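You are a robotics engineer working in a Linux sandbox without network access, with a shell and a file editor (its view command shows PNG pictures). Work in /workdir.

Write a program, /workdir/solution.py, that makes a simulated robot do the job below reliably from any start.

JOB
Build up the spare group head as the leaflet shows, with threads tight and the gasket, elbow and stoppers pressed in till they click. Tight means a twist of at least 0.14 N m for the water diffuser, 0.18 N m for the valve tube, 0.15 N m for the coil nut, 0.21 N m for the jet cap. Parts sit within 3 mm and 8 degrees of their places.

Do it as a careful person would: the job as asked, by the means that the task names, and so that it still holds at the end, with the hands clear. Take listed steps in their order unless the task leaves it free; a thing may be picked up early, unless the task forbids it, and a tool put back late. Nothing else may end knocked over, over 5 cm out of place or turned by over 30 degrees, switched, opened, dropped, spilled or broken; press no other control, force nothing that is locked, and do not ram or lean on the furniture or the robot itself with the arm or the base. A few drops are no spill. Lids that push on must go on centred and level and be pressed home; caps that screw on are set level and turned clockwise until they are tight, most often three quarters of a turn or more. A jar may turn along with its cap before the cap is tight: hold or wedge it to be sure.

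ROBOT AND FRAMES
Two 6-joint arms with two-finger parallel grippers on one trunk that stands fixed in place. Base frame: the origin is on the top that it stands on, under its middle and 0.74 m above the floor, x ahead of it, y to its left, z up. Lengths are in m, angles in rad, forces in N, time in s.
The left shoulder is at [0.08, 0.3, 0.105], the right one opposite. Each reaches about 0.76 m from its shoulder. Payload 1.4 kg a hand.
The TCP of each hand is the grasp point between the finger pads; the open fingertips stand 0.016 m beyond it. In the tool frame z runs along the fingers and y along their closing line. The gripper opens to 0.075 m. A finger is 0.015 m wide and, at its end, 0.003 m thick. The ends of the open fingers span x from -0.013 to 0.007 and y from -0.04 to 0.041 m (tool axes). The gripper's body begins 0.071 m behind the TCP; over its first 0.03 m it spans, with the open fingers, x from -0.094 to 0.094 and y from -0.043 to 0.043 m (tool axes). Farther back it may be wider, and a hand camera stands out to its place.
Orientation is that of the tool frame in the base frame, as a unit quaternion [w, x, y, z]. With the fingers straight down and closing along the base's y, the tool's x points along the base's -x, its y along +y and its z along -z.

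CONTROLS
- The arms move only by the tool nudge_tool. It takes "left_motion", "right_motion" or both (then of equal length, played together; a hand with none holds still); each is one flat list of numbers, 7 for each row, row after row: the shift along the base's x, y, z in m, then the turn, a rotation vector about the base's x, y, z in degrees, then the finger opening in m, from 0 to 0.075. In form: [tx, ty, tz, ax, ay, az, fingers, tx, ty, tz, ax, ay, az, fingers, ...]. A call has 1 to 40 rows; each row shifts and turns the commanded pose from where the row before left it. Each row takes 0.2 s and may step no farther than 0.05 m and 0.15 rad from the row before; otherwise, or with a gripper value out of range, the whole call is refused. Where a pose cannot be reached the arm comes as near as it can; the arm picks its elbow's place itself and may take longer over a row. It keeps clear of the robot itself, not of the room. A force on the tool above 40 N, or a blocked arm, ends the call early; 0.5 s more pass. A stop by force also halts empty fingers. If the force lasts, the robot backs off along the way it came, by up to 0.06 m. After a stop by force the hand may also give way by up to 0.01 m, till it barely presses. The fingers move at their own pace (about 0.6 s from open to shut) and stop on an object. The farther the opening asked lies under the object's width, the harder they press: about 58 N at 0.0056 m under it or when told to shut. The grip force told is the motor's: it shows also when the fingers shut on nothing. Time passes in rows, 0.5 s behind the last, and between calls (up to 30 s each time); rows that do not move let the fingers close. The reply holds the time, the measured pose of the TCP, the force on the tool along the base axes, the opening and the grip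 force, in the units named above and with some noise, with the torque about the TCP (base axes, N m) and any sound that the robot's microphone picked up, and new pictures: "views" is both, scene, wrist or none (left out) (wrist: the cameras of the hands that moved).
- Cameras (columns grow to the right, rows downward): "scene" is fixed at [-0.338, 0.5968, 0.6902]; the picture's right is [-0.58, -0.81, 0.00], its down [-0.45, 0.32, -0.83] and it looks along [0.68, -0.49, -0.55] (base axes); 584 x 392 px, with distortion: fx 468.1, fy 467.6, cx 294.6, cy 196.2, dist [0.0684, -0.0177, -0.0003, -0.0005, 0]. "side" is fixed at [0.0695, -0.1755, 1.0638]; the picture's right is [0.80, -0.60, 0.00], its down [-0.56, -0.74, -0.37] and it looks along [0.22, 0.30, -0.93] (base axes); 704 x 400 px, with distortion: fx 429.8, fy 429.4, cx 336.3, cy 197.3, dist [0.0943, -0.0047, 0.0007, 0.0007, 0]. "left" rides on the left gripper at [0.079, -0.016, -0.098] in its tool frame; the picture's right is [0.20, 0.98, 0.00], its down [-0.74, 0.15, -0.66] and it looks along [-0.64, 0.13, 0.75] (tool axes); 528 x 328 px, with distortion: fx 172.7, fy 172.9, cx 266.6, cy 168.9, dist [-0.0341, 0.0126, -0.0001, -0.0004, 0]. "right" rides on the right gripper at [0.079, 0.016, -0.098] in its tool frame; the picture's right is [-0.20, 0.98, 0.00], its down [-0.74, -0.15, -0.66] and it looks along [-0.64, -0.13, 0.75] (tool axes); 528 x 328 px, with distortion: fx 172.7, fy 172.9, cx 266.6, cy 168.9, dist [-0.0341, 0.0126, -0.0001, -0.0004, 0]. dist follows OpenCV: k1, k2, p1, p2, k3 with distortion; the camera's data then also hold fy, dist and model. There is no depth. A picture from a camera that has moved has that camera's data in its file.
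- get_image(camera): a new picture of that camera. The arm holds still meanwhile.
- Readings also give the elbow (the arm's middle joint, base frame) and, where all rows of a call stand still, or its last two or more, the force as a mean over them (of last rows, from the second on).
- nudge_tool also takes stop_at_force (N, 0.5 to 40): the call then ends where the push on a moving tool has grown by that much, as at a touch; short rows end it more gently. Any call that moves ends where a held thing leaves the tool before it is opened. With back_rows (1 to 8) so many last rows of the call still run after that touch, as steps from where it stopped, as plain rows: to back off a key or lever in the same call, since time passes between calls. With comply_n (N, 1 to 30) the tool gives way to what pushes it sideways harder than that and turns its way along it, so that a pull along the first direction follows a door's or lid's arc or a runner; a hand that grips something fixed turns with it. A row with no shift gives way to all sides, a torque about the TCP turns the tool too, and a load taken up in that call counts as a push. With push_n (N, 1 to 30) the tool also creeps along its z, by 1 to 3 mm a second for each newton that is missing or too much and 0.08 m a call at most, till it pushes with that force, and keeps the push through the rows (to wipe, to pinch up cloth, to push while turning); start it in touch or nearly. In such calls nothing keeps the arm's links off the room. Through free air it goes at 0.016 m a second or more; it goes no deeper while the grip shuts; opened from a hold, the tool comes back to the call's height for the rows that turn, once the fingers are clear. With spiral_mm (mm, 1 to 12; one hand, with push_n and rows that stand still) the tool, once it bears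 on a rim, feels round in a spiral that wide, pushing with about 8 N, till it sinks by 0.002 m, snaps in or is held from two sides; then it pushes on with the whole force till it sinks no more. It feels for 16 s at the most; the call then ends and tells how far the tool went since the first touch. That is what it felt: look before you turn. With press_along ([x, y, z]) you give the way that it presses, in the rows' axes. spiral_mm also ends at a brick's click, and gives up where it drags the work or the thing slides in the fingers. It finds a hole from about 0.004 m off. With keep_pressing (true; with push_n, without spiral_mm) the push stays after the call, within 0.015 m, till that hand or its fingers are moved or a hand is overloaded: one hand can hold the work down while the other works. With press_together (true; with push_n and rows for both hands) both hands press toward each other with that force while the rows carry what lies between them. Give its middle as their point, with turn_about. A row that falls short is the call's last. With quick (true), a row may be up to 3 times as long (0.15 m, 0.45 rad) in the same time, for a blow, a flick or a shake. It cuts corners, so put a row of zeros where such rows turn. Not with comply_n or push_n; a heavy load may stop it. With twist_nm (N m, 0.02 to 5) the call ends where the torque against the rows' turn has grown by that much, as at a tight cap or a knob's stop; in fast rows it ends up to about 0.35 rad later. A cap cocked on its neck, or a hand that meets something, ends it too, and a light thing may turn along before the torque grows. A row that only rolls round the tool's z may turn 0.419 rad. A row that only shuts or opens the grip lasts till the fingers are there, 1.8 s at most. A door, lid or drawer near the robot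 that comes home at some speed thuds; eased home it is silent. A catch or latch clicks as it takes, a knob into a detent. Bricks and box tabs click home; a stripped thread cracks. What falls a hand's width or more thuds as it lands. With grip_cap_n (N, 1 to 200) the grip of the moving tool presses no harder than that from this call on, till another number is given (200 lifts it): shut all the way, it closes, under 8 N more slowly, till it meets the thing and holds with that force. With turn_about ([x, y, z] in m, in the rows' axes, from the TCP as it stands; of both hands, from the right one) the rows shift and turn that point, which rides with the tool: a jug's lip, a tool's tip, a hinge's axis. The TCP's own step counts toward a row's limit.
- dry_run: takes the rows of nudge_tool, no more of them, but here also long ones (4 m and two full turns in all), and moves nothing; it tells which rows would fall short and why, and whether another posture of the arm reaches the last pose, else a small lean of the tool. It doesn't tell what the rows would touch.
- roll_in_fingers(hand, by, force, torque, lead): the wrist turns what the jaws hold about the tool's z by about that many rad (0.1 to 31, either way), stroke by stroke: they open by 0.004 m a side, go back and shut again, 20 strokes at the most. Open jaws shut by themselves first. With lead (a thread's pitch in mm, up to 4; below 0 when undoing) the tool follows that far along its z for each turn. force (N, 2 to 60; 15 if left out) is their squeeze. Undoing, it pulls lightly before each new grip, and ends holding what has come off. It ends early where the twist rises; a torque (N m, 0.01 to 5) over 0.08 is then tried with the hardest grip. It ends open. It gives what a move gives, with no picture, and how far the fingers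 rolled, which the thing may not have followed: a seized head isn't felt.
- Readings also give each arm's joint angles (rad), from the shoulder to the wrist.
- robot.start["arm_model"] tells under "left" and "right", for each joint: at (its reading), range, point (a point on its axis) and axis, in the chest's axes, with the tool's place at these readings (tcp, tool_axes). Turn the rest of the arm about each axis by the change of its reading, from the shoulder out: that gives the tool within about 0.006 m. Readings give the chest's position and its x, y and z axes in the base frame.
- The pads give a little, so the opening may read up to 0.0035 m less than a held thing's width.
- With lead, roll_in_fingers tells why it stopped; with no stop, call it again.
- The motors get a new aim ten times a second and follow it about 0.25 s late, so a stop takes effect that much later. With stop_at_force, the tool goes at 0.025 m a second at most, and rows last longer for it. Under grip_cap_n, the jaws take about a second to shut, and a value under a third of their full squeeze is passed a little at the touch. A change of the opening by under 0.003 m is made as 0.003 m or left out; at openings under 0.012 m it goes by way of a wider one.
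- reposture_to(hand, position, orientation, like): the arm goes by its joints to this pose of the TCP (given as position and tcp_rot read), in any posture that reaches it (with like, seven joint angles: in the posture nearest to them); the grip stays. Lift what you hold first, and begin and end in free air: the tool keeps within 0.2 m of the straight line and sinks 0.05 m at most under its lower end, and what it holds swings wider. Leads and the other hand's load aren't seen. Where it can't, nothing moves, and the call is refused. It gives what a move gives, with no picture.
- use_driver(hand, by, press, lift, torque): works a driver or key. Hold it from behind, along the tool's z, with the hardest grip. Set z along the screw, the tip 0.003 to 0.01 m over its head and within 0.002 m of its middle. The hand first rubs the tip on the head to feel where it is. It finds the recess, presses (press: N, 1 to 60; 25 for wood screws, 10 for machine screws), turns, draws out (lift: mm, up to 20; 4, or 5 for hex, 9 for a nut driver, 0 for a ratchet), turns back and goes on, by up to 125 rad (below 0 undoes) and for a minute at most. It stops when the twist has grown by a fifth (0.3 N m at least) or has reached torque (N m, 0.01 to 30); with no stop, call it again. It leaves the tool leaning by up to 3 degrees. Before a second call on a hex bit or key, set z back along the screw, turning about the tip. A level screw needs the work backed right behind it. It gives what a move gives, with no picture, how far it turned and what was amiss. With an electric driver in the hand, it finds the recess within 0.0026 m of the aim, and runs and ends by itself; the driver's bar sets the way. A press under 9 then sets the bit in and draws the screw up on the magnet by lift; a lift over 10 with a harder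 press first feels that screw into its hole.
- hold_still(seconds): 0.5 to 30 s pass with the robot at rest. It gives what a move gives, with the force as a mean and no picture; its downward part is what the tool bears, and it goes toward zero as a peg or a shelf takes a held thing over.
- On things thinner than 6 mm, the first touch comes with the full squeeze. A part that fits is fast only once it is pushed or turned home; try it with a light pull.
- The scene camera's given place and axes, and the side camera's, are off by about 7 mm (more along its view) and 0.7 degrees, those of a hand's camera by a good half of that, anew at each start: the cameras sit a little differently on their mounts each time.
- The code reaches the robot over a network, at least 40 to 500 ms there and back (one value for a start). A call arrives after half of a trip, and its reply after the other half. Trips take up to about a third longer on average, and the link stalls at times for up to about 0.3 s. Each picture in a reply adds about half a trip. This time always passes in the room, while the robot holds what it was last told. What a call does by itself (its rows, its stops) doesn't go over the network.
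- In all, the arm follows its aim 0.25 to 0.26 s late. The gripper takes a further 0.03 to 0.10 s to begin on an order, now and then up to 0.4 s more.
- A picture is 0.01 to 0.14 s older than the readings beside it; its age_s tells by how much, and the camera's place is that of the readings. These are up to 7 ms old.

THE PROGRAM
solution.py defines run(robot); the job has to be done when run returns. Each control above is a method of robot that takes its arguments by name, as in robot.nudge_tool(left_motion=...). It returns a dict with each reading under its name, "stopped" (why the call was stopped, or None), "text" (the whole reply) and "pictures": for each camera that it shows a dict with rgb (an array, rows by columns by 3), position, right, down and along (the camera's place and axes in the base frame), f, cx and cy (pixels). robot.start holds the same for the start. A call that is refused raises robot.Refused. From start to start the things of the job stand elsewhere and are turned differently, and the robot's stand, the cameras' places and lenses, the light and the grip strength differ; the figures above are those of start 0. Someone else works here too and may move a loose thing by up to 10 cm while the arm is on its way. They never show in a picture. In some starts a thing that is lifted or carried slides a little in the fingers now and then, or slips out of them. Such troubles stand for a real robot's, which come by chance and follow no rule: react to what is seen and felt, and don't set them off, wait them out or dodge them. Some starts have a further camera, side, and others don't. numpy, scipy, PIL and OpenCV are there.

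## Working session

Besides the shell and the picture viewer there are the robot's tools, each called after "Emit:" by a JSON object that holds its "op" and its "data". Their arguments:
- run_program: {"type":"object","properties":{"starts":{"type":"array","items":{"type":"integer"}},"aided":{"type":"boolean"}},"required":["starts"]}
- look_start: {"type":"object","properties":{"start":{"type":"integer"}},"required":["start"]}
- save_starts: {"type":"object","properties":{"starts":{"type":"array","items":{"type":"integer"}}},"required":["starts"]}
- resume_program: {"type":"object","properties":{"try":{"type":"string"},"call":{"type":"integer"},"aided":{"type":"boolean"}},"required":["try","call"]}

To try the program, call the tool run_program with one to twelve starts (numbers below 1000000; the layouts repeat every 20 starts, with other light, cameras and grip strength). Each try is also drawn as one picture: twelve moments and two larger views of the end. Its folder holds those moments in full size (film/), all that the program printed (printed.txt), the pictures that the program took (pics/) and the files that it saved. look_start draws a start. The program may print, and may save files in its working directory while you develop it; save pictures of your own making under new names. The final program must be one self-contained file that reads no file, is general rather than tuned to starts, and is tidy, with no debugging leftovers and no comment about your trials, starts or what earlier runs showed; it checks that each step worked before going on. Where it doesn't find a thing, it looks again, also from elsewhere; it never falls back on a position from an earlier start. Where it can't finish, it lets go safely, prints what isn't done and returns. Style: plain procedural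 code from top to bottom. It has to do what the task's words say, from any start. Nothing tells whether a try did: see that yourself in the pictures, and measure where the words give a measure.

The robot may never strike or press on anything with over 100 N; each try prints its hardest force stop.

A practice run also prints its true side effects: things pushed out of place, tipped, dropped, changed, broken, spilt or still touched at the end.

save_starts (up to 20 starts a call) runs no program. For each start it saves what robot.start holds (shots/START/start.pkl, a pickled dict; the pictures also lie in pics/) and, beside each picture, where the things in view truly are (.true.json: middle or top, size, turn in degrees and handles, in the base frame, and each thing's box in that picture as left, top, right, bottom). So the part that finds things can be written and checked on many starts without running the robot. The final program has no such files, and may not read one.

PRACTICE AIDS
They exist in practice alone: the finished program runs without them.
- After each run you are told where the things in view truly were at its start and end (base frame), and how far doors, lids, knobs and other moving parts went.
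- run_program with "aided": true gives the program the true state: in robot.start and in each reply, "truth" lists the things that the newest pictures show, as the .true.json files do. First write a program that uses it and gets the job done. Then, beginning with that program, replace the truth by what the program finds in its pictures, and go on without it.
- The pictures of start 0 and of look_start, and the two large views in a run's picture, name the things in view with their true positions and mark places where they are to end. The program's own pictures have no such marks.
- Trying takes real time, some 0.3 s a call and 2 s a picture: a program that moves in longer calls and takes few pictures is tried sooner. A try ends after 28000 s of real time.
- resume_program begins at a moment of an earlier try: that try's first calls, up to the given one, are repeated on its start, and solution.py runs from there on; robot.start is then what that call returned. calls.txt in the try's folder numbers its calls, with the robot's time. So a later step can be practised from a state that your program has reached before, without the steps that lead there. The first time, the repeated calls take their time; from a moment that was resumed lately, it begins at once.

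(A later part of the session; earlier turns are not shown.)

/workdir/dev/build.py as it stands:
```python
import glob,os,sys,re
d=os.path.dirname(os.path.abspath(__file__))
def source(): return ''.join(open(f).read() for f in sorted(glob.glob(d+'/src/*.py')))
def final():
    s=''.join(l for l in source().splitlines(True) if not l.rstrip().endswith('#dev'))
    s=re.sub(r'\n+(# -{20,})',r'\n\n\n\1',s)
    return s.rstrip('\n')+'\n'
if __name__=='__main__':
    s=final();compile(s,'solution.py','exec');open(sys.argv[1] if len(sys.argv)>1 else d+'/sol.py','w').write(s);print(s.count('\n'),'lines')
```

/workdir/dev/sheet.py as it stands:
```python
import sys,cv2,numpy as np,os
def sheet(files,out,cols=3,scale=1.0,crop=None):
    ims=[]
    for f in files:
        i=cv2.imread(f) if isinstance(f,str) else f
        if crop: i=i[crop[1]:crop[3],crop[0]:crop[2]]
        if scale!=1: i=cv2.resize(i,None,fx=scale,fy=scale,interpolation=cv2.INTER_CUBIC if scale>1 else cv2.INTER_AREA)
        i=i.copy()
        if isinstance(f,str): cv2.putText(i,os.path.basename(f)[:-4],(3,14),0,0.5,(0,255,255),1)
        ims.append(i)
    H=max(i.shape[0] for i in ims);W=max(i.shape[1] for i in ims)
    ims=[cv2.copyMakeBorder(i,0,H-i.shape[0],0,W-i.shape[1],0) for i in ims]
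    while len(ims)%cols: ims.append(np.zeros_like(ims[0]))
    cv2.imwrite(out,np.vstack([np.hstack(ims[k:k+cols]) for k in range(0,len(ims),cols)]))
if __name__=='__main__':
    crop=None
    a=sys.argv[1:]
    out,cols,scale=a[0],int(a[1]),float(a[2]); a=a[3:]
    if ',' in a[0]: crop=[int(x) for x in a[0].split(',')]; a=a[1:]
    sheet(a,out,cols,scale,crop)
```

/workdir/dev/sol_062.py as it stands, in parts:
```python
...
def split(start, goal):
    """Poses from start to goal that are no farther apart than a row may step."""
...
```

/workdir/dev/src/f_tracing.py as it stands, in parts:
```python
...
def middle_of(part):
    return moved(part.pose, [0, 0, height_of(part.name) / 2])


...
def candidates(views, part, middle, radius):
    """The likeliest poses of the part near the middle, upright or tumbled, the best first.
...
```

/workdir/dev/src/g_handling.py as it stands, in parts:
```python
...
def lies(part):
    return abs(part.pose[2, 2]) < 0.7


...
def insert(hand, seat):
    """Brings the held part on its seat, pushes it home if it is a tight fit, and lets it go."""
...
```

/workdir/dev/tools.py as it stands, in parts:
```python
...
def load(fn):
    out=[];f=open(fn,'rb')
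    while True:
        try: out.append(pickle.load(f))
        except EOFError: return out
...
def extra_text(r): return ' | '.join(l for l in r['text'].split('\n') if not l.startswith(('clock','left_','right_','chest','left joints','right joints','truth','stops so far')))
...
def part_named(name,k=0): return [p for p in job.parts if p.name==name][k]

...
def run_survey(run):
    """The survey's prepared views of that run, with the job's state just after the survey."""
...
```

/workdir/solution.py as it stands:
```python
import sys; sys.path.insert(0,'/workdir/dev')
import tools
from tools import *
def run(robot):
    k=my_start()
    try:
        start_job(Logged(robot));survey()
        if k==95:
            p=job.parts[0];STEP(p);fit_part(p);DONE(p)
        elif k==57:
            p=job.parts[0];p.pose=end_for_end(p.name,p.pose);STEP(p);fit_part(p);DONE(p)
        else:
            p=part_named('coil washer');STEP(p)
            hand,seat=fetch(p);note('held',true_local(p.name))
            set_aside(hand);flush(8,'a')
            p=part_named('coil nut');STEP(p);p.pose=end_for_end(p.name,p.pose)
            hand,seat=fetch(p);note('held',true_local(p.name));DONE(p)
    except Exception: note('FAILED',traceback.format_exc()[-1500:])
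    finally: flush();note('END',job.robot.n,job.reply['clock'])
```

```bash
cd /workdir/runs; sed -n '/^STEP/,$p' 066_start57/notes.txt | grep -v -E '^   obs' | cut -c1-260 | sed -n '1,48p'; grep -E 'stroke' 066_start57/notes.txt | head -3| cut -c1-200; ls 066_start57; python - <<'E'
import sys; sys.path.insert(0,'/workdir/dev')
from tools import *
log={e[0]:e for e in load('/workdir/runs/066_start57/log.pkl')}
for n in range(50,63):
    e=log[n];r=e[3];m=np.array(e[2].get('right_motion',[0]*7)).reshape(-1,7)
    print(n,len(m),(1000*m[:,:3].sum(0)).round(1),m[:,3:6].sum(0).round(1),r['right_position'],r['right_wrist_force'],r['right_joint angles'],extra_text(r)[-150:] if n>=60 else '')
E
```

```text
STEP water diffuser 22 clock 61.0 18:42:01
 plan 22 right cost 57.5 lean 140 [ 205.91 -125.     16.24]
  pick m0.54 n98 err [12.2 -7.4  1.4] yaw -90 tilt 180.0/0
  low 28 [-1.3  1.4 20.4] lag 0.4 [-0.3 -1.1  1. ] <21.0 158.0 z6-18 y-90 t0>
  low 29 [ 0.9  1.3 16.6] lag 0.6 [-0.7 -0.3  0.8] <21.0 158.0 z6-18 y-90 t0>
  low 30 [ 1.1  1.3 16.6] lag 4.6 [-0.8  1.8  2.1] <21.0 158.0 z6-18 y-90 t0>
  low 31 [ 0.7  1.6 16.1] lag 8.1 [-0.6 -0.4  2.3] <21.0 158.0 z6-18 y-90 t0>
  feel 4.9 m0.25 n98 err [  7.3 -11.2   6.7] yaw -90 tilt 180.0/0
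  gripped 41 29.1 36.4 [-5.3 -3.6  5.2]
  crept [0.  0.1 0.1] [np.float64(0.21)]
  low m0.21 n57 err [  7.4 -10.7   7. ] yaw -90 tilt 180.0/0
  held [ 0.  -2.5]:0.37 m0.02 n57 err [  6.7 -10.    7.5] yaw -90 tilt 178.6/1
  #43 nudge_tool: stopped in row 14 (right hand): the held thing left the tool; the commanded pose is now the measured one
TROUBLE 43 stopped in row 14 (right hand): the held thing left the tool; the commanded pose is now the measured one <-55.0 -95.0 z0-12 y-120 t0>
  candidate [ 169. -108.   -1.] 0.72 <-55.0 -95.0 z0-12 y-120 t0>
  found water diffuser [ 169. -108.    5.] tilt 0 merit 0.72
 plan 49 right cost 0.0 lean 0 direct
  pick m0.57 n95 err [-0.6 -5.9  1.1] yaw 120 tilt 0.1/0
  low 59 [-0.6 -1.2  3.6] lag 5.5 [-0.3 -5.8 16.9] <-55.0 -95.0 z0-12 y-120 t0>
  low 60 [-0.5 -1.3  3.1] lag 7.1 [ 0.5 -4.  17.5] <-55.0 -95.0 z0-12 y-120 t0>
  #61 nudge_tool: stopped in row 1 (right hand): the force on the tool passed its limit at 40 N (the readings are from after the stop); the commanded pose is now the measured one
TROUBLE 61 stopped in row 1 (right hand): the force on the tool passed its limit at 40 N (the readings are from after the stop); the commanded pose is now the measured one <-56.0 -99.0 z0-12 y-120 t1>
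  candidate [ 168. -111.   -0.] 0.56 <-56.0 -99.0 z0-12 y-120 t0>
  found water diffuser [ 168. -111.    6.] tilt 0 merit 0.56
 plan 67 right cost 0.0 lean 0 direct
  pick m0.55 n95 err [ 0.1 -5.9  0.3] yaw 120 tilt 0.1/0
  low 76 [-0.3 -0.4  1.7] lag 3.6 [ 1.2 -2.2  9.3] <-56.0 -99.0 z0-12 y-120 t0>
  low 77 [-0.5 -0.2  1.5] lag 5.4 [-0.4 -4.  11.3] <-56.0 -99.0 z0-12 y-120 t0>
  low 78 [-0.6 -0.5  1.4] lag 7.3 [-1.2 -4.9 12.8] <-56.0 -99.0 z0-12 y-120 t0>
  gripped 79 29.1 36.7 [-0.2  0.1 -1.2]
  crept [0.4 0.5 0. ] [np.float64(0.5)]
  low m0.50 n77 err [-1.  -5.   0.2] yaw 120 tilt 0.3/0
  held [0. 0.]:0.43 m0.43 n77 err [-0.8 -5.9  1.2] yaw 120 tilt 0.8/0
  held [0. 0.]:0.40 m0.40 n77 err [ 4.1 -4.   2.2] yaw 121 tilt 0.1/0
  held [0. 0.]:0.28 m0.28 n75 err [ 3.8 -3.6  2.3] yaw 121 tilt 0.2/0
  over 87 <-74.0 -1.0 z58-70 y-112 t1>
  low 88 [ 0.5 -0.  10. ] lag 1.7 [-0.9 -0.2 -1.4] <-74.0 -1.0 z55-68 y-112 t1>
  low 89 [ 1.3 -0.2  5.8] lag 1.5 [ 1.  -0.8 -1.3] <-72.0 -1.0 z51-64 y-112 t1>
  low 90 [0.5 0.5 3.6] lag 3.3 [-0.3  0.7  0.4] <-72.0 -1.0 z49-61 y-113 t2>
  low 91 [0.2 0.8 2.5] lag 5.7 [ 0.1 -0.1  3.1] <-72.0 0.0 z48-59 y-113 t0>
  held up 91 [ 0.2  0.8 -0.5] lag 5.7 <-72.0 0.0 z48-59 y-113 t0>
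  open 93 7.8 <-72.0 0.0 z48-59 y-113 t0>
  stroke 102 right 0 80 [-0.5  0.1 15.8] 28.8 [0.3, 0.22, 0.04] <-72.0 0.0 z48-59 y167 t0> 
  stroke 108 right 80 80 [-1.5 -0.5 16.5] 28.5 [-0.06, 0.01, 0.03] <-72.0 0.0 z47-59 y89 t0> 
  stroke 115 right 159 80 [-1.3  0.1 16.6] 28.5 [-0.09, 0.02, 0.03] <-72.0 0.0 z47-59 y9 t0> 
  stroke 122 right 238 80 [-1.1 -0.7 17.6] 28.8 [0.1, -0.02, 0.03] <-72.0 0.0 z47-58 y-71 t0> 
  stroke 127 right 318 80 [-1.  -0.5 16.8] 28.5 [0.04, -0.02, 0.07] <-72.0 0.0 z47-58 y-150 t0> 
  stroke 134 right 397 80 [-0.8 -0.3 17.5] 28.5 [0.16, -0.01, 0.05] <-72.0 0.0 z46-58 y130 t0> 
  stroke 102 right 0 80 [-0.5  0.1 15.8] 28.8 [0.3, 0.22, 0.04] <-72.0 0.0 z48-59 y167 t0> 
  stroke 108 right 80 80 [-1.5 -0.5 16.5] 28.5 [-0.06, 0.01, 0.03] <-72.0 0.0 z47-59 y89 t0> 
  stroke 115 right 159 80 [-1.3  0.1 16.6] 28.5 [-0.09, 0.02, 0.03] <-72.0 0.0 z47-59 y9 t0> 
calls.txt
dbg_185_water_diffuser.png
film
film.png
ground.pkl
log.pkl
notes.txt
pics
printed.txt
snaps.pkl
solution.py
50 13 [-48.    3.5 -44.8] [  3.8  10.7 -59.2] [0.161, -0.0892, 0.0528] [-0.2, 0.0, -0.4] [1.105, 0.003, 0.0, 2.103, 0.97, 1.541, -0.012] 
51 3 [ 1.9 -0.3 -1.4] [-0.3  0.  -0.4] [0.1628, -0.0897, 0.0511] [0.4, 0.4, 0.3] [1.1, 0.017, 0.0, 2.098, 0.972, 1.545, -0.009] 
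52 5 [  0.4   2.3 -17.6] [0.4 0.1 0.1] [0.1635, -0.0871, 0.0351] [-0.2, -0.3, 0.1] [1.101, 0.044, 0.0, 2.138, 0.902, 1.545, -0.009] 
53 3 [-0.3 -0.3 -1.6] [0.2 0.2 0.3] [0.1638, -0.087, 0.0342] [-0.3, 0.0, 0.7] [1.098, 0.042, 0.0, 2.143, 0.895, 1.539, -0.01] 
54 3 [-0.6 -0.4 -0.7] [-0.  -0.1  0.3] [0.1629, -0.0876, 0.0326] [-0.1, 1.0, 0.7] [1.1, 0.044, 0.0, 2.149, 0.89, 1.539, -0.016] 
55 3 [  0.1   0.2 -12. ] [ 0.  0. -0.] [0.1628, -0.0871, 0.0271] [0.7, -1.1, 7.0] [1.101, 0.049, 0.0, 2.164, 0.864, 1.539, -0.016] 
56 3 [ 0.5 -0.1 -5.6] [-0.3 -0.  -0.3] [0.1627, -0.0873, 0.0264] [0.3, -2.5, 7.9] [1.103, 0.049, 0.0, 2.168, 0.862, 1.541, -0.012] 
57 3 [ 0.6  0.1 -4.9] [-0.1  0.1 -0.1] [0.1625, -0.0874, 0.026] [0.9, -3.3, 13.5] [1.103, 0.051, 0.0, 2.168, 0.86, 1.541, -0.012] 
58 3 [ 0.8  0.2 -1.4] [-0.1  0.1 -0.1] [0.1627, -0.0885, 0.0251] [0.3, -4.9, 15.7] [1.098, 0.056, 0.0, 2.168, 0.864, 1.536, -0.017] 
59 1 [ 0.6  1.3 -2. ] [-0.  -0.4 -0.2] [0.1628, -0.0885, 0.025] [-0.3, -5.8, 16.9] [1.096, 0.058, 0.0, 2.168, 0.862, 1.534, -0.017] 
60 1 [ 0.5  1.3 -2. ] [ 0.2 -0.4 -0.2] [0.1629, -0.0886, 0.0246] [0.5, -4.0, 17.5] [1.098, 0.052, 0.0, 2.173, 0.857, 1.538, -0.016] 
61 8 [0. 0. 0.] [0. 0. 0.] [0.162, -0.0914, 0.0226] [-0.7, -2.7, 0.2] [1.093, 0.066, 0.0, 2.171, 0.867, 1.532, -0.014]  row 1 (right hand): the force on the tool passed its limit at 40 N (the readings are from after the stop); the commanded pose is now the measured one
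62 5 [ 0. -0.  0.] [-0. -0.  0.] [0.1617, -0.0911, 0.0227] [-0.4, 0.4, 1.1] [1.096, 0.065, 0.0, 2.171, 0.866, 1.536, -0.014] 
```

View /workdir/runs/066_start57/film.png

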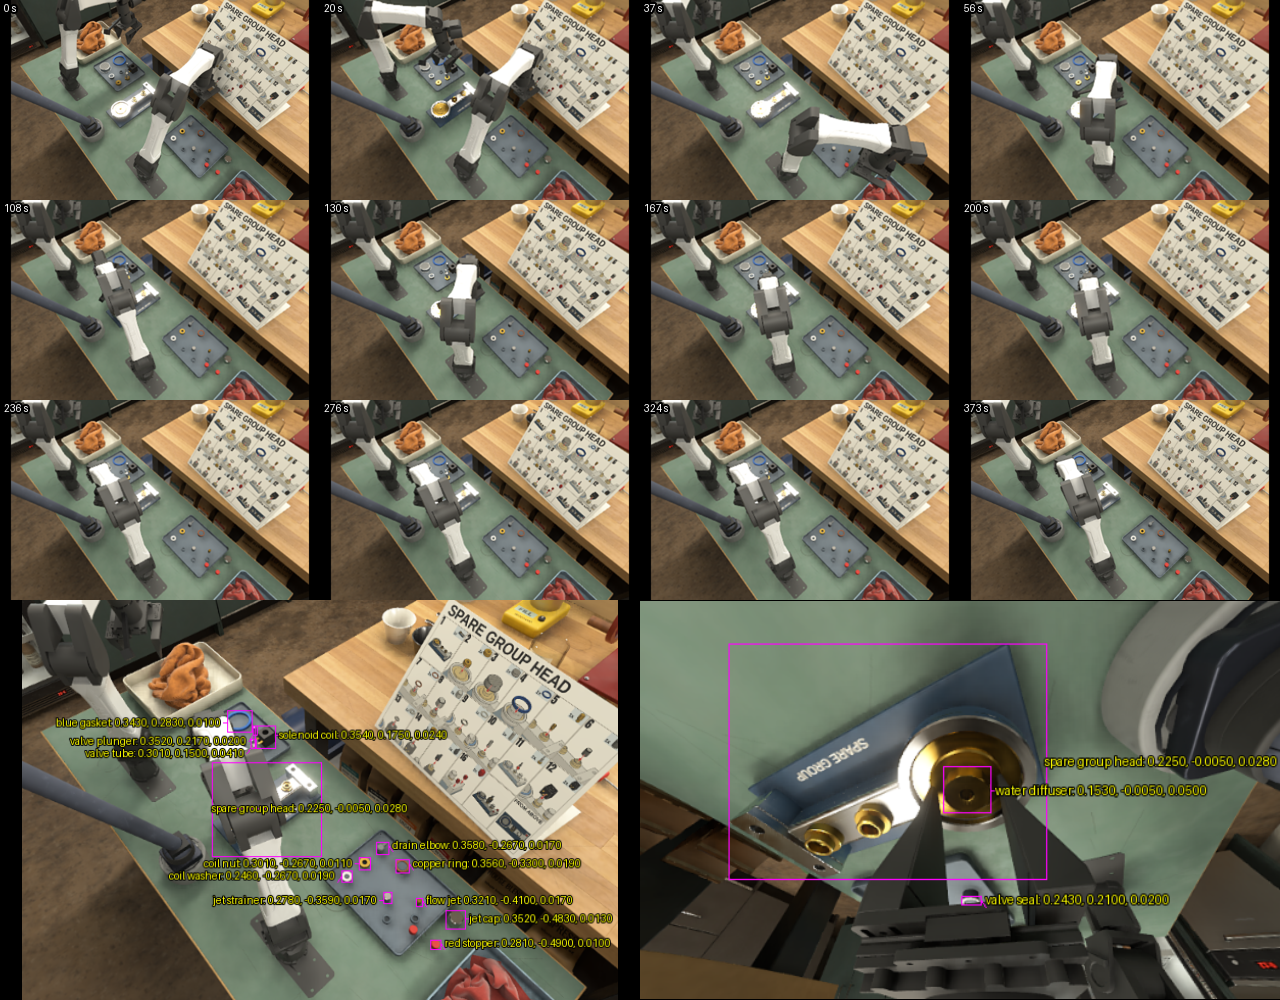

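```bash
cd /workdir; cat > dev/t65.py <<'E'
from tools import *
run=sys.argv[1]
views,T=run_survey(run)
for name in ['coil washer','copper ring','valve seal','coil nut','water diffuser']:
    p=part_named(name);home=middle_of(p);p.handled=True;p.pose=None;t=time.time()
    f=candidates(views,p,home,125)
    print(run,name,'%.0fs'%(time.time()-t),[('%.0fmm'%norm(middle_of(o)-home),'L' if lies(o) else 'U','%.2f'%o.merit,len(o.rivals)) for o in f[:4]])
    p.pose=f[0].pose
E
cd dev; nproc; (for r in 066_start95 066_start57 066_start94 056_start72; do timeout 150 python t65.py $r > /tmp/t65_$r.txt 2>&1 & done; wait); cat /tmp/t65_*.txt; cd ..; python dev/build.py dev/sol_067.py; python -m pyflakes dev/sol_067.py 2>&1 | head; grep -n -E '#dev|note\(|DEBUG|TOPPLE|true_local' dev/sol_067.py | head; wc -l dev/sol_067.py
```

```text
2
056_start72 coil washer 24s [('0mm', 'U', '0.96', 0), ('13mm', 'U', '0.47', 2), ('123mm', 'U', '0.39', 0), ('3mm', 'L', '0.38', 2)]
056_start72 copper ring 19s [('0mm', 'U', '0.72', 0), ('14mm', 'U', '0.40', 0), ('12mm', 'U', '0.34', 0), ('1mm', 'L', '0.28', 1)]
056_start72 valve seal 23s [('0mm', 'U', '1.02', 0), ('11mm', 'U', '0.60', 0), ('13mm', 'U', '0.47', 0), ('64mm', 'L', '0.35', 1)]
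056_start72 coil nut 21s [('0mm', 'U', '0.78', 0), ('3mm', 'U', '0.51', 0), ('8mm', 'U', '0.36', 2), ('7mm', 'L', '0.31', 8)]
056_start72 water diffuser 18s [('0mm', 'U', '0.72', 0), ('10mm', 'U', '0.26', 1), ('6mm', 'U', '0.24', 6), ('10mm', 'L', '0.21', 6)]
066_start57 coil washer 22s [('0mm', 'U', '0.97', 0), ('13mm', 'U', '0.53', 0), ('127mm', 'U', '0.37', 0), ('62mm', 'U', '0.37', 0)]
066_start57 copper ring 21s [('0mm', 'U', '0.87', 0), ('13mm', 'U', '0.46', 0), ('2mm', 'L', '0.30', 2), ('2mm', 'L', '0.28', 2)]
066_start57 valve seal 24s [('0mm', 'U', '0.93', 0), ('13mm', 'U', '0.48', 0), ('59mm', 'U', '0.41', 0), ('13mm', 'U', '0.39', 0)]
066_start57 coil nut 22s [('0mm', 'U', '0.93', 0), ('7mm', 'L', '0.39', 6), ('8mm', 'L', '0.36', 6), ('9mm', 'L', '0.35', 5)]
066_start57 water diffuser 18s [('0mm', 'U', '0.73', 0), ('4mm', 'U', '0.37', 3), ('9mm', 'L', '0.28', 5), ('10mm', 'L', '0.28', 4)]
066_start94 coil washer 26s [('0mm', 'U', '0.94', 0), ('12mm', 'U', '0.42', 1), ('12mm', 'U', '0.41', 1), ('1mm', 'L', '0.36', 3)]
066_start94 copper ring 17s [('0mm', 'U', '0.80', 0), ('14mm', 'U', '0.57', 0), ('14mm', 'U', '0.48', 0), ('12mm', 'U', '0.43', 0)]
066_start94 valve seal 21s [('0mm', 'U', '1.01', 0), ('11mm', 'U', '0.54', 0), ('125mm', 'L', '0.37', 1), ('131mm', 'L', '0.35', 1)]
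066_start94 coil nut 23s [('0mm', 'U', '0.80', 0), ('7mm', 'U', '0.41', 1), ('4mm', 'U', '0.36', 4), ('9mm', 'L', '0.29', 8)]
066_start94 water diffuser 19s [('0mm', 'U', '0.85', 0), ('4mm', 'U', '0.44', 0), ('15mm', 'L', '0.22', 4), ('9mm', 'L', '0.22', 7)]
066_start95 coil washer 24s [('0mm', 'U', '0.90', 0), ('12mm', 'U', '0.43', 0), ('13mm', 'U', '0.41', 0), ('123mm', 'U', '0.34', 0)]
066_start95 copper ring 18s [('0mm', 'U', '0.82', 0), ('14mm', 'U', '0.59', 0), ('2mm', 'L', '0.32', 1), ('4mm', 'L', '0.31', 1)]
066_start95 valve seal 24s [('0mm', 'U', '0.84', 0), ('11mm', 'U', '0.42', 0), ('12mm', 'U', '0.37', 0), ('134mm', 'L', '0.30', 0)]
066_start95 coil nut 23s [('0mm', 'U', '0.76', 0), ('7mm', 'U', '0.33', 4), ('6mm', 'U', '0.28', 6), ('9mm', 'L', '0.25', 6)]
066_start95 water diffuser 19s [('0mm', 'U', '0.74', 0), ('4mm', 'U', '0.42', 0), ('14mm', 'L', '0.24', 4), ('13mm', 'L', '0.22', 6)]
2321 lines
python3.13: No module named pyflakes
2321 dev/sol_067.py
```

```bash
cd /workdir; python - <<'E'
import ast,re,builtins
s=open('dev/sol_067.py').read();t=ast.parse(s)
defs=[n.name for n in t.body if isinstance(n,ast.FunctionDef)]+[x.id for n in t.body if isinstance(n,ast.Assign) for tg in n.targets for x in ast.walk(tg) if isinstance(x,ast.Name)]
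imports=[(a.asname or a.name).split('.')[0] for n in t.body if isinstance(n,(ast.Import,ast.ImportFrom)) for a in n.names]
loads=[n.id for n in ast.walk(t) if isinstance(n,ast.Name) and isinstance(n.ctx,ast.Load)]
print('unused',[d for d in defs+imports if d not in loads])
stores={n.id for n in ast.walk(t) if isinstance(n,ast.Name) and isinstance(n.ctx,ast.Store)}|{a.arg for n in ast.walk(t) if isinstance(n,ast.arguments) for a in n.args+n.kwonlyargs+[x for x in (n.vararg,n.kwarg) if x]}|{n.name for n in ast.walk(t) if isinstance(n,(ast.FunctionDef,ast.ExceptHandler))}
print('undefined',set(loads)-stores-set(imports)-set(dir(builtins)))
print('longest line',max(map(len,s.split('\n'))), 'open(' in s)
E
head -30 dev/sol_067.py; diff dev/sol_062.py dev/sol_067.py | grep '^>' | cut -c1-150; cp dev/sol_067.py solution.py
```

```text
unused ['run']
undefined {'Trouble'}
longest line 135 False
"""Builds up the spare group head with two arms.

Lengths are in mm and angles in degrees, except in twists (mm, rad) and in the
calls to the robot. Poses are 4 x 4 matrices.
"""
import functools
import itertools
from types import SimpleNamespace

import cv2
import numpy as np
from numpy.linalg import inv, norm
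from scipy.optimize import linear_sum_assignment
from scipy.sparse.csgraph import dijkstra
from scipy.spatial.transform import Rotation

job = SimpleNamespace()


class Trouble(Exception):
    """A step did not work."""


# ---------------------------------------------------------------- geometry

def rotation(vector):
    return cv2.Rodrigues(np.array(vector, float))[0]


def frame(axes, place):
> # These go on one way up only, though their two faces look alike.
> TWO_FACED = ["water diffuser", "coil nut"]
>          press=None, aside=0, drop=0, collar=False, snug=False, spare=0.26, yaw=0, jiggle=0, deeper=0):
>     They take it where it is width wide, hold above its foot, aside from its axis and depth behind their tips (deeper
>     more if it lies on a peg), at any heading or at multiples of turn.
>                            aside=aside, drop=drop, collar=collar, snug=snug, spare=spare, jiggle=jiggle, deeper=deeper,
>                            middle=0)
>     step("coil washer", VALVE, 0, 97, 120, 4, 23.8, 1, 3.5, drop=3, jiggle=7, deeper=1.2),
> def end_for_end(name, pose):
>     return pose @ at(z=height_of(name)) @ twist([0, 0, 0, np.pi, 0, 0])
> 
> 
>     return pose if darkness >= 0 else end_for_end(name, pose)
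> def note_socket(part):
>     """Notes where in its tray a part is taken from, since its empty socket may later look like some other part."""
>     job.sockets += [(part.name, tray, moved(inv(body_pose(tray)), middle_of(part)))
>                     for tray in ("left tray", "right tray") if within(tray, middle_of(part))]
> 
> 
> def is_socket(name, place):
>     """Whether this is the empty socket of a part of another name."""
>     return any(owner != name and norm((moved(body_pose(tray), spot) - place)[:2]) < 8 for owner, tray, spot in job.sockets)
> 
> 
>     found, tall = sightings(views, part, places), height_of(part.name) > girth_of(part.name) * 1.3
>     elif part.handled and girth_of(part.name) < 20 or tall and (not found or found[0].merit < SURE):
>         one.merit -= 0.2 * is_socket(part.name, middle_of(one))
>         if lies(one) and not tall:
>             one.merit -= 0.06
>             one.pose = one.pose if one.pose[:3, 2] @ part.axis >= 0 else end_for_end(part.name, one.pose)
>         elif lies(one) and len(SHAPES[part.name]) == 1:
>             one.pose = dark_end_first(views, part.name, one.pose)
>     part.pose, part.rivals, part.seen_closely, part.tumbled = best.pose, best.rivals, True, part.handled
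> def topple_of(name):
>     """The tilt from which a part falls on its side, and not back on its head."""
>     return 100 if name in TWO_FACED else 112
>         return inv(on_its_side(part.name)) @ tipped_under(part.name, topple_of(part.name), hold)
>     They stay on the top only if the part is thin and lies flat."""
>     flat = is_thin(part) and not lies(part)
>         if flat and not perched and norm((goal - view.tool)[:2, 3]) < (1.5, 2, 2.5, 99)[again]:
>         if not flat and not perched:
>     aloft = lowest_of(part.name, part.pose) > support(middle_of(part)) + 6
>     on_peg = is_thin(part) and aloft
>     goal = raised(part.pose @ hold, -part.deeper * on_peg)
>     if tips_over_foot(part, goal, how.width) < 4 and not aloft and (is_thin(part) or tilt_of(part.pose) > 45):
>     if not part.handled:
>         note_socket(part)
>     before, part.handled = where(hand), True
>     hand.held, part.grip, part.pose = part, inv(view.tool) @ found.pose, None
>         part.last, part.axis = middle_of(part), part.pose[:3, 2]
>     for tilt in (0, 90, topple_of(part.name), 180):
> OVERRUN = 1000
>     if part.name in TWO_FACED and part.tumbled and part.turned >= part.how.thread + OVERRUN and found.match > 0.2:
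>         part.placed, part.pose = False, end_for_end(part.name, found.pose)
>         raise Trouble("the %s is upside down" % part.name)
>     last, stalls = max(how.thread, part.turned) + OVERRUN, 0
>     job.sockets = []
>                                  deeper=how.deeper, askew=False, placed=False, turned=0, misses=0, clicked=False, votes=None,
>                                  rivals=[], leads=[], tumbled=False, axis=np.array([0, 0, 1]))
```

```bash
cd /workdir; cmp solution.py dev/sol_067.py && echo same
```

```text
same
```

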